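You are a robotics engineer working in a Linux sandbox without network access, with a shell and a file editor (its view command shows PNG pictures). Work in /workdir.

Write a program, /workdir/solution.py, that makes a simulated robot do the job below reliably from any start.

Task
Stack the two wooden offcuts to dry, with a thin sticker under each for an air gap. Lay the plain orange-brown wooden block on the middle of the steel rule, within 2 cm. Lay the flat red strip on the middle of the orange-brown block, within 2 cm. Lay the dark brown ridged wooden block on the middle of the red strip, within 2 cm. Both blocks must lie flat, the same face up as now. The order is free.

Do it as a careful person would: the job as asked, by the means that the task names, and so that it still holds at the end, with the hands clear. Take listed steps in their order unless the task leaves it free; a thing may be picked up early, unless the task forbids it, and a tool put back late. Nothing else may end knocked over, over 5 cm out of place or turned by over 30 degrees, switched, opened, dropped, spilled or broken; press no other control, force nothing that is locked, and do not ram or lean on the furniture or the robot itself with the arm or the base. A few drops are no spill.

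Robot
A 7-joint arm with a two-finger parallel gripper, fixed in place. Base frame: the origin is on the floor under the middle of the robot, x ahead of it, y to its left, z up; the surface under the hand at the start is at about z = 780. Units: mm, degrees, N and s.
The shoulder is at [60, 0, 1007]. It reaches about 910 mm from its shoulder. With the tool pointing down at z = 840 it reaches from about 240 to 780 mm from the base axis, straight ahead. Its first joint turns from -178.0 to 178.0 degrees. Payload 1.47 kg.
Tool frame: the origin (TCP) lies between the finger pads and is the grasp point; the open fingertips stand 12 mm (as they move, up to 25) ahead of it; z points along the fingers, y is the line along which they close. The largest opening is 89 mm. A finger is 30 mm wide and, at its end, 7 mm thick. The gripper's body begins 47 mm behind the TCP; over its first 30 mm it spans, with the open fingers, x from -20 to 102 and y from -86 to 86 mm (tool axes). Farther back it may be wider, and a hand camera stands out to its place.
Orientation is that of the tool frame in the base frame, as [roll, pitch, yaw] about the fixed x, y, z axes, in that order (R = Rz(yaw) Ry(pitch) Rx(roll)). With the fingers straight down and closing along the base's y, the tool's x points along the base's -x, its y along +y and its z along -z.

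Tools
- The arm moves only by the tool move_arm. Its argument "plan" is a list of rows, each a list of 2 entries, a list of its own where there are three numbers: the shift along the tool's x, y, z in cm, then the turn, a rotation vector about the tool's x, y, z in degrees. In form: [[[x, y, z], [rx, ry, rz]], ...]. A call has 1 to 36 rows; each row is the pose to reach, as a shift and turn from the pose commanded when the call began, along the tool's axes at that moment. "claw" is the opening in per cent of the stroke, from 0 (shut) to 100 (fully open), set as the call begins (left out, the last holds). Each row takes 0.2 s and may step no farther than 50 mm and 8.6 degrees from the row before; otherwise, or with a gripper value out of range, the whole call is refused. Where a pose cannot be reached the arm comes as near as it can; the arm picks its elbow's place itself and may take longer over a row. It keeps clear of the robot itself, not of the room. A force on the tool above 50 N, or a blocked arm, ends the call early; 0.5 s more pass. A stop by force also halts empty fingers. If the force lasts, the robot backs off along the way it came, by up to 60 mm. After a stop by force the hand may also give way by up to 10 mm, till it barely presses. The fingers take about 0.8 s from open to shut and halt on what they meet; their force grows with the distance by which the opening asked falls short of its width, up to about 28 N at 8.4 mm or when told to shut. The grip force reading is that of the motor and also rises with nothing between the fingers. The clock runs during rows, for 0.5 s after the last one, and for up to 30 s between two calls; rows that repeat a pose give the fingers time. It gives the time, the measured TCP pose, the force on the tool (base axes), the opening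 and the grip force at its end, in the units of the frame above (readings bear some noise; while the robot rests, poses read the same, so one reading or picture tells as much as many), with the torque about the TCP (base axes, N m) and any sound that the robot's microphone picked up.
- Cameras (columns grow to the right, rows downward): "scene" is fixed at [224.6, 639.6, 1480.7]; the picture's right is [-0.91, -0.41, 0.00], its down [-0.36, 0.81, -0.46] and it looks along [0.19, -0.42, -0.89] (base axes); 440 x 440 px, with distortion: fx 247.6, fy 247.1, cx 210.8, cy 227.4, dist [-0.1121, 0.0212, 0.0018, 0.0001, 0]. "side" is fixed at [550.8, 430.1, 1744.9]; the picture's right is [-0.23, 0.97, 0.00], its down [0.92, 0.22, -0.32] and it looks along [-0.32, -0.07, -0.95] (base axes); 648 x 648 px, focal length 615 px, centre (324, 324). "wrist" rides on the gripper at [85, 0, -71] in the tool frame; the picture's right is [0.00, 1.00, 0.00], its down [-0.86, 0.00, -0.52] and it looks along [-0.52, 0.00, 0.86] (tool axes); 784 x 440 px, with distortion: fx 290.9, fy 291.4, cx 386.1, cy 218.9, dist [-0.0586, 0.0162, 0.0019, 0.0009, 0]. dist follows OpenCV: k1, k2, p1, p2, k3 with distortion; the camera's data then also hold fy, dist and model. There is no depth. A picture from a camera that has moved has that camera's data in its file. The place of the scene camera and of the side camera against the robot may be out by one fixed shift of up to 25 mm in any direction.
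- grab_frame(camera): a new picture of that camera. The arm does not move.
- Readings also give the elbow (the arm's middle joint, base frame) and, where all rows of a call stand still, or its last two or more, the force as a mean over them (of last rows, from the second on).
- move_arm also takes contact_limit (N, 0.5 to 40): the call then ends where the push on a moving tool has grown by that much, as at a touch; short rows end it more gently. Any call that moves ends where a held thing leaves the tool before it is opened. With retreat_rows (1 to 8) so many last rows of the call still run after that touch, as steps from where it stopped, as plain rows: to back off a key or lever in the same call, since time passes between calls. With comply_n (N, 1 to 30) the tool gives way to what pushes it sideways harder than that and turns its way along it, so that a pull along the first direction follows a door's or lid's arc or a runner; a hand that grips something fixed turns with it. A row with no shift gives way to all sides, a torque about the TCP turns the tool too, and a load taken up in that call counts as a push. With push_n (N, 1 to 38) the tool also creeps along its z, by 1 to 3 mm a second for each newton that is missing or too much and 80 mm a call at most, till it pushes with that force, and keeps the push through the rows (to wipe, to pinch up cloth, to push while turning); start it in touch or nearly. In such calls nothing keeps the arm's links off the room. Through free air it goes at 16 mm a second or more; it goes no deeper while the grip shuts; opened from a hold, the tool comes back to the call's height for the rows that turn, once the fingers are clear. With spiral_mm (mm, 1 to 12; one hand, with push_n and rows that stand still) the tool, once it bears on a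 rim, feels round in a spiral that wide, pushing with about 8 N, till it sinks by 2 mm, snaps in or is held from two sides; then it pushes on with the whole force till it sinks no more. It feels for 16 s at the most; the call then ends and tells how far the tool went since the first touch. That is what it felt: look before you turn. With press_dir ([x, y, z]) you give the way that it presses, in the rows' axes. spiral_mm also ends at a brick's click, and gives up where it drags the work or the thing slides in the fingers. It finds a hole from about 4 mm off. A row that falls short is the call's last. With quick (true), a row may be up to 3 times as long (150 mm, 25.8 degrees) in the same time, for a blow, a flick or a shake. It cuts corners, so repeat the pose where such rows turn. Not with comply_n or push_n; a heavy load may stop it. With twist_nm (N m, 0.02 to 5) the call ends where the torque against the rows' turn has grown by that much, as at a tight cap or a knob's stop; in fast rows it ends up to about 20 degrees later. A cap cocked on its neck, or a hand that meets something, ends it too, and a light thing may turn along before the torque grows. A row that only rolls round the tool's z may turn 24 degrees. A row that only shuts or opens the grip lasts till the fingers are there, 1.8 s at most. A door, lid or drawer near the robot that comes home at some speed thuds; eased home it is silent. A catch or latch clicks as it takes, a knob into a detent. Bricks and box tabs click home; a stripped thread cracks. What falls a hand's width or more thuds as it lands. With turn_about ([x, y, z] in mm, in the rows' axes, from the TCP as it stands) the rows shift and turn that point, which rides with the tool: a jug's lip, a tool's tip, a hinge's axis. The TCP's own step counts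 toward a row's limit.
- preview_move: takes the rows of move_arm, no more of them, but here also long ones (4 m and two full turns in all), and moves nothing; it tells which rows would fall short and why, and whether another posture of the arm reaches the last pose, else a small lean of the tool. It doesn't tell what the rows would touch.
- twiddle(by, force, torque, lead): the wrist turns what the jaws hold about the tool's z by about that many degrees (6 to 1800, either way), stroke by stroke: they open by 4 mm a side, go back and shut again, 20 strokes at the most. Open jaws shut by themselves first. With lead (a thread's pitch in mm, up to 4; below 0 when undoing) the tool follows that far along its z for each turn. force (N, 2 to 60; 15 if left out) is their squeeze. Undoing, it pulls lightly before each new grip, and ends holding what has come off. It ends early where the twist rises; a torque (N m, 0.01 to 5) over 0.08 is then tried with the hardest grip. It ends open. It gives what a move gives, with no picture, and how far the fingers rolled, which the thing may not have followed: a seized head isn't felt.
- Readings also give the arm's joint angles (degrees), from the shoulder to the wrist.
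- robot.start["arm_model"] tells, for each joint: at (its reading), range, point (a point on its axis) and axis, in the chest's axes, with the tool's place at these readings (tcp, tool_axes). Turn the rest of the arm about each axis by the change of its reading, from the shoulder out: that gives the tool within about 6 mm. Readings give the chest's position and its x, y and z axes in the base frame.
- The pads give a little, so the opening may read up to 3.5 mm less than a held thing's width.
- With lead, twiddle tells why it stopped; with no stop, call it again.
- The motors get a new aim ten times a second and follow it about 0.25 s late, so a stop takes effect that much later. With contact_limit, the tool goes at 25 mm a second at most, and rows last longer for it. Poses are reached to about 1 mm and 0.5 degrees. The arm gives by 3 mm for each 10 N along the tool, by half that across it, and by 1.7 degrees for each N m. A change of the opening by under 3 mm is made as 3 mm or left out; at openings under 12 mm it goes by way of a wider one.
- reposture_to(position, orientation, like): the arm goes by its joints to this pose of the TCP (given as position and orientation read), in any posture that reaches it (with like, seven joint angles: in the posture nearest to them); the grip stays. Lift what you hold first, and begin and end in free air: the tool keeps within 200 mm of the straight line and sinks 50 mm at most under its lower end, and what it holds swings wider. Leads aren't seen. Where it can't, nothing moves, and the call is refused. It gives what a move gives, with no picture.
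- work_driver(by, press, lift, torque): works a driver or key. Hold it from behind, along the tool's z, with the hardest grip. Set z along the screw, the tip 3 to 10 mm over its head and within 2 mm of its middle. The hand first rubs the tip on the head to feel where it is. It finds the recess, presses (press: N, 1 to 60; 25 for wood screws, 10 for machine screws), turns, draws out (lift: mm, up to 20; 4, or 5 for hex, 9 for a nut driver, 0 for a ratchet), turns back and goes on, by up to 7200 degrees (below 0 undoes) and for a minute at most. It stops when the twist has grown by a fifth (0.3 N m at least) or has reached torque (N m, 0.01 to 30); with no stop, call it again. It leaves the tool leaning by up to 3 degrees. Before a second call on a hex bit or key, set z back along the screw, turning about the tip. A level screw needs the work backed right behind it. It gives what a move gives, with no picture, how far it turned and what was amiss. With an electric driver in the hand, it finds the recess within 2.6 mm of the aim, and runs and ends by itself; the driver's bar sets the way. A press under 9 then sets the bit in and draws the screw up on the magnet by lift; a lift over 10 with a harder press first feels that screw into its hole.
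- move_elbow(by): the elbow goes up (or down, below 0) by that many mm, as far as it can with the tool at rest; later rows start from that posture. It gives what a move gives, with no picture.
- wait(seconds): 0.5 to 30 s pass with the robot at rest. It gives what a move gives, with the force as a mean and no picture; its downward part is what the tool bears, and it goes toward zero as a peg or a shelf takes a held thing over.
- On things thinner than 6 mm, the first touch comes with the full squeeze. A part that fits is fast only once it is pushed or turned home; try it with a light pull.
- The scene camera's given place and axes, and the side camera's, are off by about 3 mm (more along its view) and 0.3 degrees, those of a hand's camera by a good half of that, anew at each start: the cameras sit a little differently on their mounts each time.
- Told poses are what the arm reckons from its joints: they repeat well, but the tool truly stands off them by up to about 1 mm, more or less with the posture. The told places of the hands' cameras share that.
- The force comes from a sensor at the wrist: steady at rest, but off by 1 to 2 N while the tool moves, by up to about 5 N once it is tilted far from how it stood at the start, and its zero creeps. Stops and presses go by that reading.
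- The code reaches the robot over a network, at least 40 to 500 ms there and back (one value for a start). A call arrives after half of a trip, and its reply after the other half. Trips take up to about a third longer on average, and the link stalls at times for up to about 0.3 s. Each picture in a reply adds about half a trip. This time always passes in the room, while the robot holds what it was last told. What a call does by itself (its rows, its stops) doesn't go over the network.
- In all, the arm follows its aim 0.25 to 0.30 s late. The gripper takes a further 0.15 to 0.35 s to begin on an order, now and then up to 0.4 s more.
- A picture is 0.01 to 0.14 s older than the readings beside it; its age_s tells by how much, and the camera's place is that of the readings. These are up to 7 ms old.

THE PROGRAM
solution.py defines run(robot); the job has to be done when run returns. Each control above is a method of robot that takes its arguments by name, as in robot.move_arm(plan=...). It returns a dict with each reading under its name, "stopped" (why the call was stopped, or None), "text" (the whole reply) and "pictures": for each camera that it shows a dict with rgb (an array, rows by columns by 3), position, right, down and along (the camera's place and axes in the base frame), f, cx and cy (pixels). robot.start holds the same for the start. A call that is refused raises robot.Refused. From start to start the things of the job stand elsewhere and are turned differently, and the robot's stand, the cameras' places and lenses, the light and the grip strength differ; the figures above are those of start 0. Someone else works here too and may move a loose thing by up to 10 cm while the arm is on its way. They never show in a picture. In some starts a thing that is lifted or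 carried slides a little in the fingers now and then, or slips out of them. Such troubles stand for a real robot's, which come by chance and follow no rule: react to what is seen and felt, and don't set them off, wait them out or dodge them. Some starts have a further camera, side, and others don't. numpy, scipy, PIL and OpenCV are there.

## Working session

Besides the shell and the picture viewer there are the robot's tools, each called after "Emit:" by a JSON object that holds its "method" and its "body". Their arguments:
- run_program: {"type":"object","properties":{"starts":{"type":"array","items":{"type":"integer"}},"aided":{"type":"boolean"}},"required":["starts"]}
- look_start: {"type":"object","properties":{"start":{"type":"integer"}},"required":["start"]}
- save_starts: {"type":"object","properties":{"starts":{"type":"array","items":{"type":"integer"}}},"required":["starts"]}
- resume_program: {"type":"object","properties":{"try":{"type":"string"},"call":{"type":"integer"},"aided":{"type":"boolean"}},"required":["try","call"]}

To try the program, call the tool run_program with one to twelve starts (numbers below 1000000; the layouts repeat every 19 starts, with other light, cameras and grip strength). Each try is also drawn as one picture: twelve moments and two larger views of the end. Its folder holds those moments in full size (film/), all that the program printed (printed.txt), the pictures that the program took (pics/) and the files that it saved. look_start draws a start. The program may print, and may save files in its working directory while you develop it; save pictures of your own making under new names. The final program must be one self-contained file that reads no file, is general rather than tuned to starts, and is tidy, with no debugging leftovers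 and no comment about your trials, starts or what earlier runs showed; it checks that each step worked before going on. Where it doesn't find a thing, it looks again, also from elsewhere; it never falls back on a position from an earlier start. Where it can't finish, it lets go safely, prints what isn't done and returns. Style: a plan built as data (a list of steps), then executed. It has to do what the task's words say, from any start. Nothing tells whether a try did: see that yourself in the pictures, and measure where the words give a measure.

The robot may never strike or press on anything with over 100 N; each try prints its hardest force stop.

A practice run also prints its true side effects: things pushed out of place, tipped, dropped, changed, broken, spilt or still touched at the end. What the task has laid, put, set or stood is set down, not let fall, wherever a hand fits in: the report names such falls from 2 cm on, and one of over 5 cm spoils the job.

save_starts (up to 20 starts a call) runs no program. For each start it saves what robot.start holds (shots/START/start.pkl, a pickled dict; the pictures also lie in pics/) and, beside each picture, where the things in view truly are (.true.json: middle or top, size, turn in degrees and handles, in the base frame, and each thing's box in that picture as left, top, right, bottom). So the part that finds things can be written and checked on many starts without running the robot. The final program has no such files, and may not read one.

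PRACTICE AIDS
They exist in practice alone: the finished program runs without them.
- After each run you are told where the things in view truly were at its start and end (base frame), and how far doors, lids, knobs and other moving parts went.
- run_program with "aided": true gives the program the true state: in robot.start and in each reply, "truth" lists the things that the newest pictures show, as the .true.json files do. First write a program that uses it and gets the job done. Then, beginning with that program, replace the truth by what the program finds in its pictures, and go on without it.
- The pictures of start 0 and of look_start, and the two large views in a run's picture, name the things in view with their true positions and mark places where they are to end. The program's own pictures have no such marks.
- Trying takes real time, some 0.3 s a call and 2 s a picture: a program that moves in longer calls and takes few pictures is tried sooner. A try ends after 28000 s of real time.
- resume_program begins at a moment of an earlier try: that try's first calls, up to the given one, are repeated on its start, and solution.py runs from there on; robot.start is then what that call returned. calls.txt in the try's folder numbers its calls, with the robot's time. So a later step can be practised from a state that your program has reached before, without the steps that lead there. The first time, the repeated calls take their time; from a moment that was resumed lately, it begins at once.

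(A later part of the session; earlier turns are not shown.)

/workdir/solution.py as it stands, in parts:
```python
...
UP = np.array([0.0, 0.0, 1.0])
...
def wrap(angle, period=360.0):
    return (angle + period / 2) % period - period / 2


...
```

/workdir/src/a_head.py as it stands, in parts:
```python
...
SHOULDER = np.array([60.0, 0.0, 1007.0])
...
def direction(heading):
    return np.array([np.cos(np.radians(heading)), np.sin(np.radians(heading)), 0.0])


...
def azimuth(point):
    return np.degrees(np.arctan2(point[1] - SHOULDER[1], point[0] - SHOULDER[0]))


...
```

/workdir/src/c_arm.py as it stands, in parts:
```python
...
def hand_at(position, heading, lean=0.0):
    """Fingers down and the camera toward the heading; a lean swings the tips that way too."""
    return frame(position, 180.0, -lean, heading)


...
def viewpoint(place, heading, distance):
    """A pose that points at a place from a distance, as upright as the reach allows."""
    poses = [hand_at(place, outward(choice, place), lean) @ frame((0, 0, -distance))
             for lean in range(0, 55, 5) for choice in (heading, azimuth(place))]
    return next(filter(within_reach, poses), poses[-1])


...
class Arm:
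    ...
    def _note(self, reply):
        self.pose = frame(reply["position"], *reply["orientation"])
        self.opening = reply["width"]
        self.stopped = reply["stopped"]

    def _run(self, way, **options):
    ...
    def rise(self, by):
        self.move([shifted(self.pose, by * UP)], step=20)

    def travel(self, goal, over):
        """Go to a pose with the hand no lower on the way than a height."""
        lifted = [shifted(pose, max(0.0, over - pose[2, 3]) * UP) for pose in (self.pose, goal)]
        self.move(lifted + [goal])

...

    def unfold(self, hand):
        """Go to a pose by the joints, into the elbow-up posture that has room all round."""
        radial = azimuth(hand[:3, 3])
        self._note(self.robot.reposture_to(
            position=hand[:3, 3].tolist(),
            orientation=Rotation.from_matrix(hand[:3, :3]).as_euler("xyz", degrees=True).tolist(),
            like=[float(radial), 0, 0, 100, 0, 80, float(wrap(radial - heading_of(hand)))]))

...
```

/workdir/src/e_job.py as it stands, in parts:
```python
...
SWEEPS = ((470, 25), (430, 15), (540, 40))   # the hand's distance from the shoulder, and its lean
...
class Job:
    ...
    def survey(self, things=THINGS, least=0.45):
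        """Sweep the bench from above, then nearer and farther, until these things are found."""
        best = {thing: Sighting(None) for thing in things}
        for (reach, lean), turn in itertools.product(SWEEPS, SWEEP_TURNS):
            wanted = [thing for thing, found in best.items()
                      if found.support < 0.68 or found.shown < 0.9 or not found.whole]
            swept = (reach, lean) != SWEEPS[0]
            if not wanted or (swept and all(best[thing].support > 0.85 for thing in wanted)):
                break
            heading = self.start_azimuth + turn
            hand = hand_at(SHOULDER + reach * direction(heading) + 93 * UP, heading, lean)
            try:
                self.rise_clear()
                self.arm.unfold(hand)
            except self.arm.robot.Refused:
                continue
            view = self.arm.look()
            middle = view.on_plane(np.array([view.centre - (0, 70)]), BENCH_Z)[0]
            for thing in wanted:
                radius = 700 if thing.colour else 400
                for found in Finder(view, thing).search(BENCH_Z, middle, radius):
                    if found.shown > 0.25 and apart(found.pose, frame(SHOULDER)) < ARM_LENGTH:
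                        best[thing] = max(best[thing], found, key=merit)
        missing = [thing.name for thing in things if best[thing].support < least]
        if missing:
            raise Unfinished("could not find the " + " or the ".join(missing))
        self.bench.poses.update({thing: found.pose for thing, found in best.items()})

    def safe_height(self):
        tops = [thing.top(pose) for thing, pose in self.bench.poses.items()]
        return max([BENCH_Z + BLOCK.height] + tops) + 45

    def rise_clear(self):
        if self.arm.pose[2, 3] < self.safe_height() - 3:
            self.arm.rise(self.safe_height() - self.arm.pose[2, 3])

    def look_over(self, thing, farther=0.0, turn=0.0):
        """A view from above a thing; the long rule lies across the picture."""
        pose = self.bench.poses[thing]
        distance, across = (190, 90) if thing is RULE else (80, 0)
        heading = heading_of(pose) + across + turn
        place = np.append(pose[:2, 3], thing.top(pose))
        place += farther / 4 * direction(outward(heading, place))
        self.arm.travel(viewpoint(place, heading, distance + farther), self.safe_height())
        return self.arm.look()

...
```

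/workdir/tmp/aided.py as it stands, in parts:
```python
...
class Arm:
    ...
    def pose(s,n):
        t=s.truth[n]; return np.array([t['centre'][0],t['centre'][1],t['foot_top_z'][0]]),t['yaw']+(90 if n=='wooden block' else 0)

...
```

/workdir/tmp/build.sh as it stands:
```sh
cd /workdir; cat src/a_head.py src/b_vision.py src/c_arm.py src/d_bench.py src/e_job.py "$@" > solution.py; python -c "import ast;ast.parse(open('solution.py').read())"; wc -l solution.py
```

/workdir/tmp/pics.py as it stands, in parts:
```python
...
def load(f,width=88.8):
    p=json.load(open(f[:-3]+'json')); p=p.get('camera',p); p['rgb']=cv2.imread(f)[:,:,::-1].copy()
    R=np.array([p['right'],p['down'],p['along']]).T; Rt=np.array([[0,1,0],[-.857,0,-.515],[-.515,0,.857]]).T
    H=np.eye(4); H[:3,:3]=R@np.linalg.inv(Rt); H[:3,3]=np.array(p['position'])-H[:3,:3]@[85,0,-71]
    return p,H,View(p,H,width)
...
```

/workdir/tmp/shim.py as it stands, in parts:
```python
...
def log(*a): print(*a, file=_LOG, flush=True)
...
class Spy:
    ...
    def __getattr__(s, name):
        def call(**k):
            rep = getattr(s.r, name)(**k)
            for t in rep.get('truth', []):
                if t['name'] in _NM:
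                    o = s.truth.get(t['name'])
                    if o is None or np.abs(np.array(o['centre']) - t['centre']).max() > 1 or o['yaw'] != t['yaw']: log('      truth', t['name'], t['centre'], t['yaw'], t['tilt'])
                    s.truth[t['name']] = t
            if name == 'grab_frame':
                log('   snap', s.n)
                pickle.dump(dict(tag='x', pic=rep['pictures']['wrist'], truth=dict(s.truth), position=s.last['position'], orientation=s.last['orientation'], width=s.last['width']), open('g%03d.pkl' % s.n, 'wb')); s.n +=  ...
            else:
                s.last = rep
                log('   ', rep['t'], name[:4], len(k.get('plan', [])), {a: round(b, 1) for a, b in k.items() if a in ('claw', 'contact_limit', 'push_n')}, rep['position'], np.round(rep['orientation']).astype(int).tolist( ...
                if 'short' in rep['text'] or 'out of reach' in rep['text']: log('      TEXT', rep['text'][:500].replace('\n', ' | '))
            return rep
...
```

```bash
cd /workdir && head -50 runs/030_start1054/log.txt | cut -c1-330; echo ......; grep -v truth runs/030_start1051/log.txt | grep -E " q |TEXT|!!|^[a-z]" | cut -c1-200 | head -70
```

```text
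survey
      truth wooden block [76.0, 542.0, 797.0] 45.0 0
      truth steel rule [333.0, 263.0, 781.0] 148.0 0
      truth insulation strip [547.0, 68.0, 781.0] 45.0 0
      truth tag stand [527.0, 320.0, 795.0] 45.0 0
    3.9 repo 0 {} [527.8, -47.8, 1100.1] [-180, -25, -6] w 88.8 Fz 0.4  q [21, -23, -23, 124, -13, 52, 10] e 1296 
   snap 0
    10.3 repo 0 {} [448.3, 264.4, 1100.2] [-180, -25, 34] w 88.8 Fz 0.3  q [8, -23, 23, 124, 13, 52, -9] e 1296 
   snap 1
    16.5 repo 0 {} [387.6, -337.5, 1099.9] [180, -25, -46] w 88.8 Fz 0.2  q [-73, -22, 23, 124, 13, 52, -10] e 1296 
   snap 2
    23.0 repo 0 {} [187.7, 452.7, 1100.2] [180, -25, 74] w 88.8 Fz 0.1  q [46, -23, 24, 124, 13, 52, -10] e 1296 
   snap 3
    30.7 repo 0 {} [94.3, -468.6, 1099.9] [180, -25, -86] w 88.8 Fz 0.4  q [-114, -23, 24, 124, 13, 52, -10] e 1296 
   snap 4
inspect steel rule
    39.3 move 24 {} [332.0, 266.6, 972.7] [180, 0, 58] w 88.8 Fz 0.2  q [-62, -91, 55, 126, 68, 118, -71] e 1032 
   snap 5
   see dark ridged block [526.7, 324.5, 780.0] h44.7 t0.0 sup 0.97 sh 0.26 False (0.1s)
   see red strip NONE (0.0s)
   see orange-brown block NONE (0.0s)
   see steel rule [332.7, 266.0, 780.0] h147.6 t0.0 sup 0.99 sh 1.00 True (0.1s)
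lay orange-brown block
locate orange-brown block
    42.1 move 15 {} [210.8, 400.2, 935.5] [-180, 0, 95] w 88.8 Fz -0.1  q [-59, -116, 43, 121, 93, 142, -82] e 915 SHORT
      TEXT t: 42.1 | position: [210.8, 400.2, 935.5] | orientation: [-180.0, 0.1, 94.9] | wrist_force: [0.4, 0.2, -0.1] | wrist_torque: [-0.02, 0.06, 0.0] | width: 88.8 | finger_force: 0.0 | joint angles: [-58.8, -115.5, 43.1, 120.7, 93.0, 141.9, -81.8] | elbow: [-55.0, 259.1, 915.0] | out of reach, approached as far as the arm 
!! locate Setback('the arm fell short of a pose')
locate orange-brown block
    43.1 move 9 {} [208.7, 401.8, 934.7] [180, 0, 95] w 88.8 Fz 0.1  q [-58, -116, 43, 121, 93, 142, -82] e 915 SHORT
      TEXT t: 43.1 | position: [208.7, 401.8, 934.7] | orientation: [180.0, 0.0, 95.3] | wrist_force: [0.1, 0.0, 0.1] | wrist_torque: [0.0, 0.01, -0.01] | width: 88.8 | finger_force: 0.1 | joint angles: [-58.4, -115.6, 43.2, 120.7, 93.2, 141.8, -81.7] | elbow: [-56.0, 258.0, 915.0] | out of reach, approached as far as the arm ca
!! locate Setback('the arm fell short of a pose')
locate orange-brown block
    44.1 move 9 {} [207.5, 404.0, 934.8] [-180, 0, 96] w 88.8 Fz 0.2  q [-58, -115, 43, 120, 94, 142, -82] e 916 SHORT
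      TEXT t: 44.1 | position: [207.5, 404.0, 934.8] | orientation: [-180.0, 0.0, 95.8] | wrist_force: [0.2, 0.4, 0.2] | wrist_torque: [-0.05, 0.04, 0.0] | width: 88.8 | finger_force: 0.1 | joint angles: [-58.3, -115.4, 43.3, 120.4, 93.5, 141.7, -81.8] | elbow: [-57.0, 258.0, 916.0] | out of reach, approached as far as the arm c
!! locate Setback('the arm fell short of a pose')
locate orange-brown block
    45.2 move 9 {} [205.2, 406.2, 933.5] [-180, 0, 96] w 88.8 Fz 0.2  q [-58, -116, 43, 120, 94, 142, -82] e 915 SHORT
      TEXT t: 45.2 | position: [205.2, 406.2, 933.5] | orientation: [-180.0, 0.0, 96.3] | wrist_force: [0.2, -0.1, 0.2] | wrist_torque: [0.02, 0.02, 0.0] | width: 88.8 | finger_force: 0.1 | joint angles: [-58.0, -115.5, 43.4, 120.3, 93.8, 141.6, -81.7] | elbow: [-58.0, 256.9, 915.1] | out of reach, approached as far as the arm c
!! locate Setback('the arm fell short of a pose')
locate orange-brown block
    46.1 move 9 {} [205.3, 406.2, 933.5] [-180, 0, 96] w 88.8 Fz 0.3 stopped in row 2: the arm was blocked (arm near th q [-58, -116, 43, 120, 94, 142, -82] e 915 SHORT
      TEXT t: 46.1 | position: [205.3, 406.2, 933.5] | orientation: [-180.0, 0.0, 96.3] | wrist_force: [0.4, -0.1, 0.3] | wrist_torque: [0.01, 0.05, 0.0] | width: 88.8 | finger_force: 0.1 | joint angles: [-57.9, -115.5, 43.4, 120.3, 93.7, 141.6, -81.7] | elbow: [-59.0, 257.0, 915.0] | out of reach, approached as far as the arm c
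!! locate Setback("a move was stopped in row 2: the arm was blocked (arm near the robot's body)")
locate orange-brown block
    47.1 move 9 {} [204.7, 407.2, 933.7] [-180, 0, 96] w 88.8 Fz 0.1  q [-58, -115, 44, 120, 94, 142, -82] e 916 SHORT
      TEXT t: 47.1 | position: [204.7, 407.2, 933.7] | orientation: [-180.0, 0.0, 96.3] | wrist_force: [0.4, 0.4, 0.1] | wrist_torque: [-0.05, 0.06, 0.0] | width: 88.8 | finger_force: 0.2 | joint angles: [-57.9, -115.4, 43.5, 120.2, 93.8, 141.5, -81.5] | elbow: [-58.9, 256.9, 915.9] | out of reach, approached as far as the arm c
!! locate Setback('the arm fell short of a pose')
locate orange-brown block
    48.1 move 9 {} [204.7, 407.1, 933.7] [-180, 0, 96] w 88.8 Fz 0.0  q [-58, -115, 44, 120, 94, 142, -82] e 916 SHORT
      TEXT t: 48.1 | position: [204.7, 407.1, 933.7] | orientation: [-180.0, 0.0, 96.3] | wrist_force: [0.4, 0.2, 0.0] | wrist_torque: [-0.03, 0.05, 0.0] | width: 88.8 | finger_force: 0.0 | joint angles: [-57.9, -115.4, 43.5, 120.2, 93.8, 141.5, -81.5] | elbow: [-58.9, 256.9, 915.9] | out of reach, approached as far as the arm c
......
survey
    3.7 repo 0 {} [383.5, -341.3, 1099.9] [180, -25, -47] w 88.7 Fz -0.1  q [-72, -22, 21, 125, 12, 52, -9] e 1296 
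    11.4 repo 0 {} [526.6, -54.3, 1100.6] [180, -25, -7] w 88.7 Fz 0.6  q [21, -23, -23, 124, -14, 52, 10] e 1296 
    18.6 repo 0 {} [87.9, -469.7, 1099.8] [-180, -25, -87] w 88.7 Fz -0.7  q [-113, -22, 22, 124, 13, 52, -10] e 1296 
    22.4 repo 0 {} [451.8, 259.2, 1100.2] [180, -25, 34] w 88.7 Fz 0.9  q [7, -23, 22, 124, 13, 52, -9] e 1296 
    28.2 repo 0 {} [-220.2, -377.1, 1100.1] [-180, -25, -126] w 88.7 Fz -0.7  q [-102, -22, -21, 124, -12, 52, 9] e 1297 
inspect steel rule
    34.0 move 24 {} [472.5, 112.6, 969.7] [180, 0, -4] w 88.7 Fz -0.1  q [-82, -61, 69, 120, 55, 91, -23] e 1164 
    34.9 move 1 {} [472.1, 113.1, 972.2] [-180, 0, -4] w 88.7 Fz -0.1  q [-82, -61, 69, 120, 55, 92, -24] e 1166 
lay orange-brown block
locate orange-brown block
    39.8 move 17 {} [406.2, 452.2, 893.8] [-180, 0, 90] w 88.7 Fz -0.1  q [-72, -60, 97, 94, 60, 82, -72] e 1150 
pick orange-brown block
    41.7 move 1 {'claw': 85.4} [405.7, 453.0, 893.9] [-180, 0, 90] w 76.2 Fz -0.2  q [-72, -60, 97, 94, 60, 82, -72] e 1150 
    43.1 move 4 {} [407.7, 449.6, 850.9] [180, 0, 90] w 76.2 Fz 0.1  q [-71, -63, 99, 98, 64, 78, -74] e 1132 
!! pick Setback('the orange-brown block was no longer where it had been')
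    45.0 move 2 {} [407.6, 449.5, 859.6] [180, 0, 90] w 76.2 Fz 0.0  q [-71, -62, 98, 97, 63, 79, -74] e 1136 
    46.3 move 1 {'claw': 100.0} [407.6, 449.5, 859.6] [180, 0, 90] w 88.7 Fz -0.1  q [-71, -62, 98, 97, 63, 79, -74] e 1136 
locate orange-brown block
    48.2 move 6 {} [491.1, 420.4, 895.4] [-180, 0, 91] w 88.7 Fz 0.0  q [-86, -61, 100, 85, 60, 84, -79] e 1143 
pick orange-brown block
    49.9 move 1 {'claw': 85.4} [491.2, 420.2, 895.4] [-180, 0, 91] w 76.2 Fz -0.1  q [-86, -61, 100, 85, 60, 84, -79] e 1143 
    51.4 move 4 {} [492.7, 419.9, 850.2] [180, 0, 92] w 76.2 Fz 0.1  q [-86, -64, 102, 88, 63, 80, -81] e 1123 
    52.9 move 2 {} [492.8, 419.9, 850.5] [180, 0, 92] w 76.2 Fz 0.1  q [-86, -64, 102, 88, 63, 80, -81] e 1123 
    57.2 move 18 {'contact_limit': 3.0} [492.9, 420.5, 805.2] [-180, 0, 92] w 76.2 Fz 0.2  q [-87, -67, 106, 90, 67, 76, -83] e 1107 
    59.2 move 1 {'claw': 0.0} [492.7, 420.4, 805.4] [-180, 0, 92] w 59.8 Fz -0.1  q [-87, -67, 106, 89, 67, 76, -83] e 1107 
carry orange-brown block
    61.8 move 3 {} [493.0, 420.4, 842.0] [-180, 0, 92] w 59.8 Fz -1.6  q [-87, -64, 104, 88, 64, 79, -82] e 1122 
    66.2 move 16 {} [471.2, 114.8, 842.9] [180, 0, -4] w 59.8 Fz -1.2  q [-82, -67, 85, 130, 69, 79, -28] e 1125 
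set_down
    70.4 move 17 {'contact_limit': 3.0} [471.6, 114.7, 806.9] [180, 0, -4] w 59.8 Fz 0.2 stopped in row 15: the force on the tool changed b q [-84, -68, 90, 131, 73, 75, -29] e 1117 
let_go
    71.7 move 1 {'claw': 80.9} [471.6, 114.7, 806.9] [180, 0, -4] w 72.4 Fz 0.0  q [-84, -68, 90, 131, 73, 75, -29] e 1117 
    73.2 move 4 {} [471.2, 114.5, 861.8] [180, 0, -4] w 72.4 Fz -0.2  q [-82, -66, 82, 129, 66, 80, -27] e 1134 
    74.5 move 1 {'claw': 100.0} [471.2, 114.6, 861.6] [180, 0, -4] w 88.7 Fz -0.1  q [-82, -66, 82, 129, 66, 80, -27] e 1134 
inspect orange-brown block steel rule
    76.4 move 6 {} [470.6, 115.1, 972.6] [180, 0, -4] w 88.7 Fz -0.1  q [-81, -61, 69, 120, 55, 91, -24] e 1165 
lay red strip
locate red strip
    81.3 move 18 {} [448.9, -441.2, 863.8] [180, 0, 0] w 88.7 Fz -0.1  q [-175, -69, 94, 91, 68, 85, -85] e 1109 
pick red strip
    83.6 move 1 {'claw': 51.7} [449.3, -441.0, 863.8] [180, 0, 0] w 46.2 Fz 0.0  q [-175, -69, 94, 91, 68, 85, -85] e 1110 
    84.8 move 4 {} [450.7, -441.9, 851.7] [180, 0, 0] w 46.2 Fz 0.1  q [-175, -77, 89, 91, 76, 91, -86] e 1075 SHORT
      TEXT t: 84.8 | position: [450.7, -441.9, 851.7] | orientation: [179.7, 0.3, 0.2] | wrist_force: [0.0, -0.3, 0.1] | wrist_torque: [0.05, 0.0, 0.01] | width: 46.2 | finger_force: 0.0 | joint angle
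    88.7 move 15 {'contact_limit': 3.0} [450.2, -442.4, 821.3] [-180, 0, 0] w 46.2 Fz -0.1  q [-175, -81, 90, 92, 81, 90, -87] e 1055 
    90.2 move 2 {} [451.3, -441.9, 821.6] [-180, 0, 0] w 46.2 Fz -0.3  q [-175, -82, 89, 92, 82, 91, -87] e 1051 
    93.3 move 13 {'contact_limit': 3.0} [450.1, -443.1, 804.2] [-180, 0, 0] w 46.2 Fz 0.5 stopped in row 12: the force on the tool changed b q [-175, -83, 90, 92, 83, 89, -88] e 1045 
    95.3 move 1 {'claw': 0.0} [449.5, -443.9, 805.6] [180, 0, 0] w 29.9 Fz 2.6  q [-175, -82, 90, 92, 83, 89, -88] e 1045 
carry red strip
    98.2 move 2 {} [449.9, -443.1, 831.4] [-180, 0, 0] w 29.9 Fz -0.5  q [-175, -78, 90, 92, 78, 89, -87] e 1066 
    103.8 move 22 {} [468.6, 7.5, 833.7] [-180, 0, -4] w 29.9 Fz -0.3  q [-97, -85, 80, 133, 79, 94, -47] e 1043 
    106.2 move 6 {} [471.3, 115.3, 853.7] [180, 0, -4] w 29.9 Fz -0.3  q [-86, -86, 77, 129, 79, 97, -31] e 1039 
set_down
    109.2 move 12 {'contact_limit': 3.0} [471.5, 114.9, 842.1] [180, 0, -4] w 29.9 Fz 0.8 stopped in row 10: the force on the tool changed b q [-85, -86, 79, 129, 80, 96, -31] e 1037 
let_go
    110.7 move 1 {'claw': 47.2} [471.4, 114.9, 842.1] [180, 0, -4] w 42.2 Fz 0.2  q [-85, -86, 79, 129, 80, 96, -31] e 1037 
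    112.0 move 3 {} [471.3, 114.8, 865.0] [180, 0, -4] w 42.2 Fz -0.4  q [-86, -84, 76, 128, 77, 97, -31] e 1048 
    113.7 move 1 {'claw': 100.0} [471.3, 114.8, 865.0] [180, 0, -4] w 88.7 Fz -0.3  q [-86, -84, 76, 128, 77, 97, -31] e 1048 
inspect red strip orange-brown block
    115.6 move 6 {} [471.2, 114.4, 972.2] [-180, 0, -4] w 88.7 Fz -0.2  q [-90, -77, 64, 118, 65, 106, -31] e 1095 
lay dark ridged block
locate dark ridged block
    119.1 move 11 {} [596.7, -149.2, 890.3] [-180, 0, 0] w 88.7 Fz -0.3  q [-137, -72, 85, 97, 72, 92, -55] e 1100 
pick dark ridged block
    121.0 move 1 {'claw': 85.4} [596.6, -149.0, 890.3] [-180, 0, 0] w 76.2 Fz -0.3  q [-137, -72, 85, 98, 72, 92, -55] e 1100 
    122.5 move 4 {} [597.3, -148.9, 851.1] [-180, 0, 0] w 76.2 Fz -0.1  q [-136, -74, 89, 100, 74, 88, -56] e 1087 
    124.0 move 2 {} [597.2, -148.8, 850.8] [180, 0, 1] w 76.2 Fz -0.2  q [-136, -74, 89, 100, 74, 88, -56] e 1087 
    128.3 move 18 {'contact_limit': 3.0} [596.8, -149.8, 804.8] [180, 0, 1] w 76.2 Fz -0.2  q [-137, -78, 93, 101, 79, 85, -58] e 1066 
    130.3 move 1 {'claw': 0.0} [596.7, -149.8, 805.3] [180, 0, 0] w 59.8 Fz -0.1  q [-137, -78, 93, 101, 78, 85, -57] e 1066 
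carry dark ridged block
```

```bash
cd /workdir && python - <<'E'
s=open('tmp/shim.py').read()
s=s.replace("""'e', round(rep['elbow'][2]),""","""'e', round(rep['elbow'][2]), 'lat', round((np.array(rep['elbow']) - SHOULDER) @ direction(azimuth(rep['position']) + 90)), 'az', round(azimuth(rep['position'])),""")
open('tmp/shim.py','w').write(s)
E
sh tmp/build.sh tmp/shim.py; for d in runs/023_* runs/028_* runs/029_*; do echo -n "$(basename $d):$(grep -c reposture $d/calls.txt) "; done
```

```text
1239 solution.py
023_start1024:2 023_start1025:2 023_start1026:2 023_start1027:2 023_start1028:3 023_start1029:1 023_start1030:1 023_start1031:2 023_start1032:2 023_start1033:1 023_start1034:2 023_start1035:4 028_start1036:1 028_start1037:2 028_start1038:1 028_start1039:3 028_start1040:2 028_start1041:2 028_start1042:2 028_start1043:2 028_start1044:1 028_start1045:2 028_start1046:2 028_start1047:2 029_start1048:4 029_start1049:2 029_start1050:1 029_start1051:5 029_start1052:2 029_start1053:2 029_start1054:5 029_start1055:5 029_start1056:3 029_start1057:3 029_start1058:2 029_start1059:1 
```

Emit:
{"method": "run_program", "body": {"starts": [1036,1040,1043,1032], "aided": true}}

```text
start 1036: the program ran to its end; ended at 132 s after 71 calls; force stops 0; side effects: none; picture: runs/031_start1036/film.png
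truly, at the start (base frame, mm): wooden block middle [239.0, 659.0, 797.0], turned 45.0 degrees; steel rule middle [376.0, 312.0, 781.0], turned 136.0 degrees; insulation strip middle [625.0, 48.0, 781.0], turned 45.0 degrees; tag stand middle [552.0, 297.0, 795.0], turned 45.0 degrees
truly, at the end (base frame, mm): wooden block middle [378.0, 310.0, 799.0], turned -44.0 degrees; steel rule middle [376.0, 312.0, 781.0], turned 136.0 degrees; insulation strip middle [380.0, 310.0, 818.0], turned 46.0 degrees; tag stand middle [380.0, 308.0, 834.0], turned -44.0 degrees; marker pen middle [301.0, 601.0, 785.0], turned 42.0 degrees; charger lead middle [536.0, 614.0, 785.0]; black cable cutting middle [716.0, 433.0, 788.0], turned 38.0 degrees; black cable cutting middle [708.0, 456.0, 788.0], turned 38.0 degrees; black cable cutting middle [701.0, 479.0, 788.0], turned 38.0 degrees; black cable cutting middle [694.0, 503.0, 788.0], turned 38.0 degrees
truly, parts that move: hand micrometer thimble turns from 0 (shut) to 360 (open) degrees: -0 at the start, -0 to -0 on the way, -0 at the end; register cupboard right door turns from 0 (shut) to 105 (open) degrees: 0 at the start, 0 to 0 on the way, 0 at the end; stationery cupboard left door turns from 0 (shut) to 105 (open) degrees: 0 at the start, 0 to 0 on the way, 0 at the end
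The stack is built.

start 1040: the program ran to its end; ended at 117 s after 72 calls; force stops 0; side effects: none; picture: runs/031_start1040/film.png
truly, at the start (base frame, mm): wooden block middle [44.0, 666.0, 797.0], turned 45.0 degrees; steel rule middle [323.0, 484.0, 781.0], turned -49.0 degrees; insulation strip middle [684.0, 173.0, 781.0], turned 45.0 degrees; tag stand middle [522.0, 303.0, 795.0], turned 45.0 degrees
truly, at the end (base frame, mm): wooden block middle [321.0, 487.0, 799.0], turned -49.0 degrees; steel rule middle [323.0, 484.0, 781.0], turned -49.0 degrees; insulation strip middle [320.0, 489.0, 818.0], turned 40.0 degrees; tag stand middle [318.0, 489.0, 834.0], turned 130.0 degrees; marker pen middle [301.0, 672.0, 785.0], turned 42.0 degrees; charger lead middle [536.0, 685.0, 785.0]; black cable cutting middle [694.0, 574.0, 788.0], turned 38.0 degrees; black cable cutting middle [701.0, 550.0, 788.0], turned 38.0 degrees; hand micrometer middle [116.0, 815.0, 788.0], turned 33.0 degrees; black cable cutting middle [708.0, 527.0, 788.0], turned 38.0 degrees; bent wire middle [656.0, 725.0, 795.0], turned 45.0 degrees; black cable cutting middle [716.0, 504.0, 788.0], turned 38.0 degrees
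truly, parts that move: hand micrometer thimble turns from 0 (shut) to 360 (open) degrees: -0 at the start, -0 to -0 on the way, -0 at the end; water bath thermostat dial turns from 0 (shut) to 180 (open) degrees: -0 at the start, -0 to -0 on the way, -0 at the end; register cupboard left door turns from 0 (shut) to 105 (open) degrees: 0 at the start, 0 to 0 on the way, 0 at the end; register cupboard right door turns from 0 (shut) to 105 (open) degrees: 0 at the start, 0 to 0 on the way, 0 at the end; stationery cupboard left door turns from 0 (shut) to 105 (open) degrees: 0 at the start, 0 to 0 on the way, 0 at the end
The stack is built.

start 1043: the program ran to its end; ended at 193 s after 124 calls; force stops 0; side effects: none; picture: runs/031_start1043/film.png
truly, at the start (base frame, mm): wooden block middle [-2.0, 719.0, 797.0], turned 45.0 degrees; steel rule middle [288.0, 519.0, 781.0], turned -49.0 degrees; insulation strip middle [530.0, 185.0, 781.0], turned 45.0 degrees; tag stand middle [513.0, 416.0, 795.0], turned 45.0 degrees; black cable cutting middle [680.0, 539.0, 788.0], turned 38.0 degrees; black cable cutting middle [673.0, 562.0, 788.0], turned 38.0 degrees
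truly, at the end (base frame, mm): wooden block middle [288.0, 519.0, 799.0], turned -50.0 degrees; steel rule middle [288.0, 519.0, 781.0], turned -49.0 degrees; insulation strip middle [289.0, 520.0, 818.0], turned 40.0 degrees; tag stand middle [289.0, 522.0, 834.0], turned 130.0 degrees; marker pen middle [266.0, 707.0, 785.0], turned 42.0 degrees; charger lead middle [501.0, 720.0, 785.0]; black cable cutting middle [659.0, 609.0, 788.0], turned 38.0 degrees; black cable cutting middle [666.0, 585.0, 788.0], turned 38.0 degrees; black cable cutting middle [673.0, 562.0, 788.0], turned 38.0 degrees; hand micrometer middle [81.0, 851.0, 788.0], turned 33.0 degrees; bent wire middle [621.0, 761.0, 795.0], turned 45.0 degrees; black cable cutting middle [680.0, 539.0, 788.0], turned 38.0 degrees
truly, parts that move: hand micrometer thimble turns from 0 (shut) to 360 (open) degrees: -0 at the start, -0 to -0 on the way, -0 at the end; water bath thermostat dial turns from 0 (shut) to 180 (open) degrees: -0 at the start, -0 to -0 on the way, -0 at the end; register cupboard left door turns from 0 (shut) to 105 (open) degrees: 0 at the start, 0 to 0 on the way, 0 at the end; register cupboard right door turns from 0 (shut) to 105 (open) degrees: 0 at the start, 0 to 0 on the way, 0 at the end; stationery cupboard left door turns from 0 (shut) to 105 (open) degrees: 0 at the start, 0 to 0 on the way, 0 at the end
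Trying again: a move was stopped in row 8: the held thing left the tool.
Trying again: a move was stopped in row 6: the held thing left the tool.
Trying again: the dark ridged block was no longer where it had been.
Trying again: a move was stopped in row 15: the held thing left the tool.
The stack is built.

start 1032: the program ran to its end; ended at 160 s after 92 calls; force stops 0; side effects: none; picture: runs/031_start1032/film.png
truly, at the start (base frame, mm): wooden block middle [406.0, 451.0, 797.0], turned 0.0 degrees; steel rule middle [471.0, 114.0, 781.0], turned -94.0 degrees; insulation strip middle [450.0, -443.0, 781.0], turned 0.0 degrees; tag stand middle [597.0, -149.0, 795.0], turned 0.0 degrees
truly, at the end (base frame, mm): wooden block middle [469.0, 113.0, 799.0], turned -94.0 degrees; steel rule middle [471.0, 114.0, 781.0], turned -94.0 degrees; insulation strip middle [465.0, 111.0, 818.0], turned -4.0 degrees; tag stand middle [466.0, 112.0, 834.0], turned 86.0 degrees; marker pen middle [588.0, 262.0, 785.0], turned -3.0 degrees; charger lead middle [763.0, 105.0, 785.0]; black cable cutting middle [796.0, -85.0, 788.0], turned -7.0 degrees; black cable cutting middle [785.0, -107.0, 788.0], turned -7.0 degrees; black cable cutting middle [773.0, -128.0, 788.0], turned -7.0 degrees; bent wire middle [877.0, 49.0, 795.0], turned 0.0 degrees; hand micrometer middle [558.0, 495.0, 788.0], turned -12.0 degrees; black cable cutting middle [762.0, -149.0, 788.0], turned -7.0 degrees
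truly, parts that move: hand micrometer thimble turns from 0 (shut) to 360 (open) degrees: -0 at the start, -0 to -0 on the way, -0 at the end; water bath thermostat dial turns from 0 (shut) to 180 (open) degrees: -0 at the start, -0 to -0 on the way, -0 at the end; register cupboard right door turns from 0 (shut) to 105 (open) degrees: 0 at the start, 0 to 0 on the way, 0 at the end; register cupboard left door turns from 0 (shut) to 105 (open) degrees: 0 at the start, 0 to 0 on the way, 0 at the end; stationery cupboard right door turns from 0 (shut) to 105 (open) degrees: 0 at the start, 0 to 0 on the way, 0 at the end; stationery cupboard left door turns from 0 (shut) to 105 (open) degrees: 0 at the start, 0 to 0 on the way, 0 at the end
Trying again: the orange-brown block was no longer where it had been.
Trying again: a move was stopped in row 22: the held thing left the tool.
The stack is built.
```

```bash
cd /workdir && cat > tmp/post.py <<'E'
import sys,re
for d in sys.argv[1:]:
    print(d); last=None
    for l in open(d+'/log.txt'):
        m=re.match(r'\s+([\d.]+) (\w+) \d+ \{.*?\} (\[.*?\]) (\[.*?\]) .* q (\[.*?\]) e (\d+) lat (-?\d+) az (-?\d+)(.*)',l)
        if m:
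            t,n,p,o,q,e,lat,az,rest=m.groups(); p=eval(p); q=eval(q)
            if last is None or n!='move' or abs(p[0]-last[0])+abs(p[1]-last[1])>60 or 'SHORT' in rest:
                print('  %6s %s r%4d z%4d az%4s q %-38s e %s lat %4s%s'%(t,n,((p[0]-60)**2+p[1]**2)**.5,p[2],az,q,e,lat,rest)); last=p
E
python tmp/post.py runs/031_*
```

```text
runs/031_start1032
     3.9 repo r 469 z1099 az -36 q [-62, -23, 22, 124, 13, 52, -10]       e 1296 lat   48 
    10.7 repo r 470 z1100 az   4 q [31, -23, -23, 124, -14, 52, 10]       e 1296 lat  -50 
    16.4 move r 424 z 971 az  15 q [34, -9, -18, 126, -3, 63, 22]         e 1304 lat  -15 
    21.1 move r 566 z 895 az  52 q [52, 22, 0, 100, 0, 58, -38]           e 1258 lat    0 
    29.7 move r 503 z 894 az  47 q [47, 11, 0, 116, 0, 53, -42]           e 1285 lat    0 
    49.3 move r 423 z 841 az  15 q [34, 2, -19, 137, 1, 40, 19]           e 1298 lat    3 
    64.9 move r 591 z 863 az -49 q [-17, 36, -40, 94, 26, 60, -65]        e 1222 lat   79 
    86.8 move r 404 z 832 az   1 q [35, 0, -34, 141, 0, 38, 5]            e 1300 lat    0 
    96.4 move r 439 z 846 az  -4 q [31, 6, -36, 133, 5, 43, -4]           e 1294 lat   16 
   112.4 move r 454 z 851 az  14 q [40, 7, -26, 130, 4, 43, 15]           e 1292 lat   15 
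   125.3 move r 555 z 891 az -16 q [16, 24, -36, 103, 17, 58, -26]        e 1257 lat   58 
   142.5 move r 455 z 838 az  -2 q [18, 8, -20, 131, 6, 41, -79]          e 1289 lat   14 
   145.6 move r 419 z 857 az  15 q [26, 0, -11, 136, 0, 44, -70]          e 1300 lat    0 
runs/031_start1036
     3.6 repo r 469 z1100 az  34 q [8, -23, 22, 125, 12, 52, -9]          e 1296 lat   47 
    10.2 move r 443 z 972 az  44 q [12, -6, 31, 122, 4, 64, -5]           e 1303 lat   15 
    15.1 move r 679 z 895 az  74 q [55, 54, 40, 57, -32, 79, -48]         e 1146 lat  -57 
    36.6 move r 449 z 840 az  47 q [20, 8, 27, 131, -5, 42, 4]            e 1291 lat  -17 
    54.3 move r 572 z 862 az   4 q [-2, 26, 7, 100, -4, 54, -36]          e 1248 lat  -12 
    74.9 move r 500 z 833 az  15 q [4, 16, 11, 120, -4, 44, -28]          e 1274 lat  -15 
    78.0 move r 453 z 845 az  31 q [14, 7, 18, 130, -3, 43, -12]          e 1291 lat  -11 
    80.7 move r 443 z 852 az  44 q [21, 5, 23, 132, -3, 43, 0]            e 1295 lat  -10 
    94.2 move r 574 z 889 az  31 q [17, 25, 17, 98, -8, 58, -9]           e 1252 lat  -27 
   116.3 move r 444 z 856 az  44 q [35, 4, 9, 132, -1, 44, 88]            e 1295 lat   -4 
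runs/031_start1040
     3.4 repo r 469 z1100 az  14 q [-13, -23, 23, 124, 13, 52, -10]       e 1296 lat   49 
     9.9 repo r 469 z1099 az  54 q [31, -22, 19, 124, 11, 52, -8]         e 1297 lat   40 
    13.6 move r 553 z 973 az  61 q [35, 18, 31, 96, -10, 69, 27]          e 1272 lat  -36 
    18.0 move r 668 z 895 az  91 q [68, 52, 42, 63, -33, 76, -29]         e 1159 lat  -68 
    36.1 move r 553 z 842 az  62 q [40, 26, 25, 107, -14, 50, 31]         e 1250 lat  -44 
    50.0 move r 648 z 860 az  16 q [7, 42, 12, 75, -9, 64, -25]           e 1191 lat  -23 
    66.8 move r 647 z 832 az  25 q [17, 43, 12, 78, -10, 60, -12]         e 1185 lat  -25 
    70.6 move r 591 z 833 az  50 q [37, 32, 16, 96, -10, 53, 16]          e 1227 lat  -32 
    72.9 move r 553 z 854 az  62 q [45, 24, 19, 106, -10, 52, 29]         e 1255 lat  -33 
    84.8 move r 552 z 889 az  33 q [23, 20, 12, 104, -5, 56, -8]          e 1264 lat  -16 
   101.5 move r 536 z 836 az  48 q [21, 24, 29, 111, -16, 48, -71]        e 1255 lat  -49 
   104.0 move r 552 z 857 az  62 q [33, 26, 33, 106, -17, 52, -57]        e 1251 lat  -57 
runs/031_start1043
     3.6 repo r 469 z1100 az  33 q [7, -22, 22, 124, 12, 52, -9]          e 1296 lat   47 
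    10.2 repo r 469 z1099 az  73 q [46, -23, 22, 124, 13, 52, -10]        e 1296 lat   48 
    14.6 move r 569 z 972 az  66 q [43, 21, 29, 91, -11, 70, 33]          e 1264 lat  -36 
    18.1 move r 716 z 895 az  95 q [80, 58, 34, 48, -29, 76, 10]          e 1125 lat  -40 
    38.4 move r 565 z 842 az  66 q [47, 25, 23, 110, -18, 43, 39]         e 1253 lat  -38 
    52.6 move r 506 z 862 az  22 q [13, 14, 9, 117, -3, 49, -21]          e 1278 lat  -11 
    70.7 move r 489 z 833 az  38 q [24, 14, 14, 123, -5, 42, 0]           e 1278 lat  -18 
    93.0 move r 524 z 832 az  57 q [39, 21, 20, 114, -10, 46, 23]         e 1262 lat  -31 
    95.1 move r 568 z 854 az  66 q [48, 27, 21, 102, -12, 53, 34]         e 1246 lat  -37 
   131.1 move r 617 z 890 az  43 q [30, 34, 16, 84, -10, 63, 3]           e 1223 lat  -29 
   143.0 move r 566 z 850 az  34 q [21, 26, 15, 102, -8, 52, -6]          e 1247 lat  -26 
   157.0 move r 546 z 836 az  53 q [23, 27, 33, 108, -19, 50, -64]        e 1247 lat  -61 
   179.5 move r 569 z 864 az  66 q [37, 30, 36, 100, -21, 58, -50]        e 1239 lat  -64 
```

```bash
cd /workdir && python - <<'E'
p='src/c_arm.py'; s=open(p).read()
s=s.replace('''        self.opening = reply["width"]
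        self.stopped = reply["stopped"]
''','''        self.elbow = np.array(reply["elbow"], float)
        self.opening = reply["width"]
        self.stopped = reply["stopped"]
''')
s=s.replace('''    def unfold(self, hand):''','''    def must_unfold(self, goal):
        """Whether the elbow has swung out to one side, or would on a straight way to a pose."""
        radial = azimuth(self.pose[:3, 3])
        aside = abs((self.elbow - SHOULDER) @ direction(radial + 90))
        return aside > 130 or abs(wrap(azimuth(goal[:3, 3]) - radial)) > 70

    def unfold(self, hand):''')
open(p,'w').write(s)
p='src/e_job.py'; s=open(p).read()
old='''            heading = self.start_azimuth + turn
            hand = hand_at(SHOULDER + reach * direction(heading) + 93 * UP, heading, lean)
            try:
                self.rise_clear()
                self.arm.unfold(hand)
            except self.arm.robot.Refused:
                continue
'''
assert old in s
s=s.replace(old,'''            if not self.swing_to(self.start_azimuth + turn, reach, lean):
                continue
''')
old='''    def rise_clear(self):
        if self.arm.pose[2, 3] < self.safe_height() - 3:
            self.arm.rise(self.safe_height() - self.arm.pose[2, 3])
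'''
assert old in s
s=s.replace(old,'''    def rise_clear(self, spare=0.0):
        lacking = self.safe_height() + spare - self.arm.pose[2, 3]
        if lacking > 3:
            self.arm.rise(lacking)

    def swing_to(self, heading, reach, lean):
        """Take the empty hand high over the bench by the joints; False where that is refused."""
        with contextlib.suppress(Setback):
            self.rise_clear(spare=50)
        try:
            self.arm.unfold(hand_at(SHOULDER + reach * direction(heading) + 93 * UP, heading, lean))
        except self.arm.robot.Refused:
            return False
        return True
''')
old='''        self.arm.travel(viewpoint(place, heading, distance + farther), self.safe_height())
'''
assert old in s
s=s.replace(old,'''        hand = viewpoint(place, heading, distance + farther)
        if self.arm.must_unfold(hand):
            self.swing_to(azimuth(place), *SWEEPS[0])
        self.arm.travel(hand, self.safe_height())
''')
open(p,'w').write(s)
E
sh tmp/build.sh && awk 'length>100' solution.py; sh tmp/build.sh tmp/shim.py; python - <<'E'
import pickle,glob,numpy as np
z=[];az=[]
for f in glob.glob('/workdir/shots/*/start.pkl'):
    s=pickle.load(open(f,'rb')); p=s['position']; z.append(p[2]); az.append(np.degrees(np.arctan2(p[1],p[0]-60)))
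print(len(z),min(z),max(z),np.sort(np.round(az)))
E
```

```text
1207 solution.py
1255 solution.py
79 993.9 1101.0 [-51. -36.  -1.  -1.   0.   2.   4.   6.   7.   7.   9.   9.  13.  14.
  14.  15.  16.  21.  23.  24.  24.  26.  26.  27.  32.  32.  34.  34.
  37.  37.  39.  40.  40.  41.  43.  46.  46.  47.  48.  49.  49.  51.
  53.  54.  54.  55.  57.  57.  58.  58.  59.  60.  61.  61.  61.  61.
  63.  69.  70.  70.  72.  73.  74.  76.  76.  76.  78.  80.  81.  81.
  82.  83.  86.  89.  94.  94.  95.  95.  95.]
```

Emit:
{"method": "run_program", "body": {"starts": [1054,1051,1055,1035], "aided": true}}

```text
start 1054: the program ran to its end; ended at 138 s after 77 calls; force stops 0; side effects: none; picture: runs/032_start1054/film.png
truly, at the start (base frame, mm): wooden block middle [76.0, 542.0, 797.0], turned 45.0 degrees; steel rule middle [333.0, 263.0, 781.0], turned 148.0 degrees; insulation strip middle [547.0, 68.0, 781.0], turned 45.0 degrees; tag stand middle [527.0, 320.0, 795.0], turned 45.0 degrees
truly, at the end (base frame, mm): wooden block middle [333.0, 265.0, 799.0], turned -32.0 degrees; steel rule middle [333.0, 263.0, 781.0], turned 148.0 degrees; insulation strip middle [331.0, 265.0, 818.0], turned 58.0 degrees; tag stand middle [330.0, 268.0, 834.0], turned -33.0 degrees; marker pen middle [231.0, 601.0, 785.0], turned 42.0 degrees; black cable cutting middle [645.0, 433.0, 788.0], turned 38.0 degrees; black cable cutting middle [637.0, 456.0, 788.0], turned 38.0 degrees; black cable cutting middle [630.0, 479.0, 788.0], turned 38.0 degrees; charger lead middle [465.0, 614.0, 785.0]; black cable cutting middle [623.0, 503.0, 788.0], turned 38.0 degrees
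truly, parts that move: hand micrometer thimble turns from 0 (shut) to 360 (open) degrees: -0 at the start, -0 to -0 on the way, -0 at the end; register cupboard right door turns from 0 (shut) to 105 (open) degrees: 0 at the start, 0 to 0 on the way, 0 at the end; stationery cupboard left door turns from 0 (shut) to 105 (open) degrees: 0 at the start, 0 to 0 on the way, 0 at the end
The stack is built.

start 1051: the program ran to its end; ended at 161 s after 88 calls; force stops 0; side effects: none; picture: runs/032_start1051/film.png
truly, at the start (base frame, mm): wooden block middle [406.0, 451.0, 797.0], turned 0.0 degrees; steel rule middle [471.0, 114.0, 781.0], turned -94.0 degrees; insulation strip middle [450.0, -443.0, 781.0], turned 0.0 degrees; tag stand middle [597.0, -149.0, 795.0], turned 0.0 degrees; cable piece middle [710.0, -570.0, 795.0], turned 0.0 degrees
truly, at the end (base frame, mm): wooden block middle [472.0, 115.0, 799.0], turned -94.0 degrees; steel rule middle [471.0, 114.0, 781.0], turned -94.0 degrees; insulation strip middle [473.0, 115.0, 818.0], turned -5.0 degrees; tag stand middle [473.0, 116.0, 834.0], turned 85.0 degrees; marker pen middle [588.0, 262.0, 785.0], turned -3.0 degrees; charger lead middle [763.0, 105.0, 785.0]; black cable cutting middle [796.0, -85.0, 788.0], turned -7.0 degrees; black cable cutting middle [785.0, -107.0, 788.0], turned -7.0 degrees; black cable cutting middle [773.0, -128.0, 788.0], turned -7.0 degrees; hand micrometer middle [558.0, 495.0, 788.0], turned -12.0 degrees; bent wire middle [877.0, 49.0, 795.0], turned 0.0 degrees; black cable cutting middle [762.0, -149.0, 788.0], turned -7.0 degrees
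truly, parts that move: hand micrometer thimble turns from 0 (shut) to 360 (open) degrees: -0 at the start, -0 to -0 on the way, -0 at the end; water bath thermostat dial turns from 0 (shut) to 180 (open) degrees: -0 at the start, -0 to -0 on the way, -0 at the end; register cupboard left door turns from 0 (shut) to 105 (open) degrees: 0 at the start, 0 to 0 on the way, 0 at the end; register cupboard right door turns from 0 (shut) to 105 (open) degrees: 0 at the start, 0 to 0 on the way, 0 at the end; stationery cupboard right door turns from 0 (shut) to 105 (open) degrees: 0 at the start, 0 to 0 on the way, 0 at the end
Trying again: the red strip was no longer where it had been.
The stack is built.

start 1055: the program ran to its end; ended at 198 s after 118 calls; force stops 0; side effects: none; picture: runs/032_start1055/film.png
truly, at the start (base frame, mm): wooden block middle [239.0, 659.0, 797.0], turned 45.0 degrees; steel rule middle [376.0, 312.0, 781.0], turned 136.0 degrees; insulation strip middle [625.0, 48.0, 781.0], turned 45.0 degrees; tag stand middle [552.0, 297.0, 795.0], turned 45.0 degrees
truly, at the end (base frame, mm): wooden block middle [376.0, 310.0, 799.0], turned -44.0 degrees; steel rule middle [376.0, 312.0, 781.0], turned 136.0 degrees; insulation strip middle [377.0, 309.0, 818.0], turned 46.0 degrees; tag stand middle [376.0, 308.0, 834.0], turned 136.0 degrees; marker pen middle [301.0, 601.0, 785.0], turned 42.0 degrees; charger lead middle [536.0, 614.0, 785.0]; black cable cutting middle [716.0, 433.0, 788.0], turned 38.0 degrees; black cable cutting middle [708.0, 456.0, 788.0], turned 38.0 degrees; black cable cutting middle [701.0, 479.0, 788.0], turned 38.0 degrees; black cable cutting middle [694.0, 503.0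, 788.0], turned 38.0 degrees
truly, parts that move: hand micrometer thimble turns from 0 (shut) to 360 (open) degrees: -0 at the start, -0 to -0 on the way, -0 at the end; register cupboard right door turns from 0 (shut) to 105 (open) degrees: 0 at the start, 0 to 0 on the way, 0 at the end; stationery cupboard left door turns from 0 (shut) to 105 (open) degrees: 0 at the start, 0 to 0 on the way, 0 at the end; stationery cupboard right door turns from 0 (shut) to 105 (open) degrees: 0 at the start, 0 to 0 on the way, 0 at the end
Trying again: the red strip was no longer where it had been.
Trying again: a move was stopped in row 11: the held thing left the tool.
Trying again: the dark ridged block slipped out.
Trying again: a move was stopped in row 1: the held thing left the tool.
The stack is built.

start 1035: the program ran to its end; ended at 139 s after 75 calls; force stops 0; side effects: none; picture: runs/032_start1035/film.png
truly, at the start (base frame, mm): wooden block middle [76.0, 542.0, 797.0], turned 45.0 degrees; steel rule middle [333.0, 263.0, 781.0], turned 148.0 degrees; insulation strip middle [547.0, 68.0, 781.0], turned 45.0 degrees; tag stand middle [527.0, 320.0, 795.0], turned 45.0 degrees; marker pen middle [231.0, 601.0, 785.0], turned 42.0 degrees
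truly, at the end (base frame, mm): wooden block middle [336.0, 262.0, 799.0], turned -32.0 degrees; steel rule middle [333.0, 263.0, 781.0], turned 148.0 degrees; insulation strip middle [339.0, 261.0, 818.0], turned 58.0 degrees; tag stand middle [339.0, 261.0, 834.0], turned -32.0 degrees; black cable cutting middle [645.0, 433.0, 788.0], turned 38.0 degrees; marker pen middle [231.0, 601.0, 785.0], turned 42.0 degrees; black cable cutting middle [637.0, 456.0, 788.0], turned 38.0 degrees; black cable cutting middle [630.0, 479.0, 788.0], turned 38.0 degrees; black cable cutting middle [623.0, 503.0, 788.0], turned 38.0 degrees; charger lead middle [465.0, 614.0, 785.0]
truly, parts that move: hand micrometer thimble turns from 0 (shut) to 360 (open) degrees: -0 at the start, -0 to -0 on the way, -0 at the end; stationery cupboard left door turns from 0 (shut) to 105 (open) degrees: 0 at the start, 0 to 0 on the way, 0 at the end
The stack is built.
```

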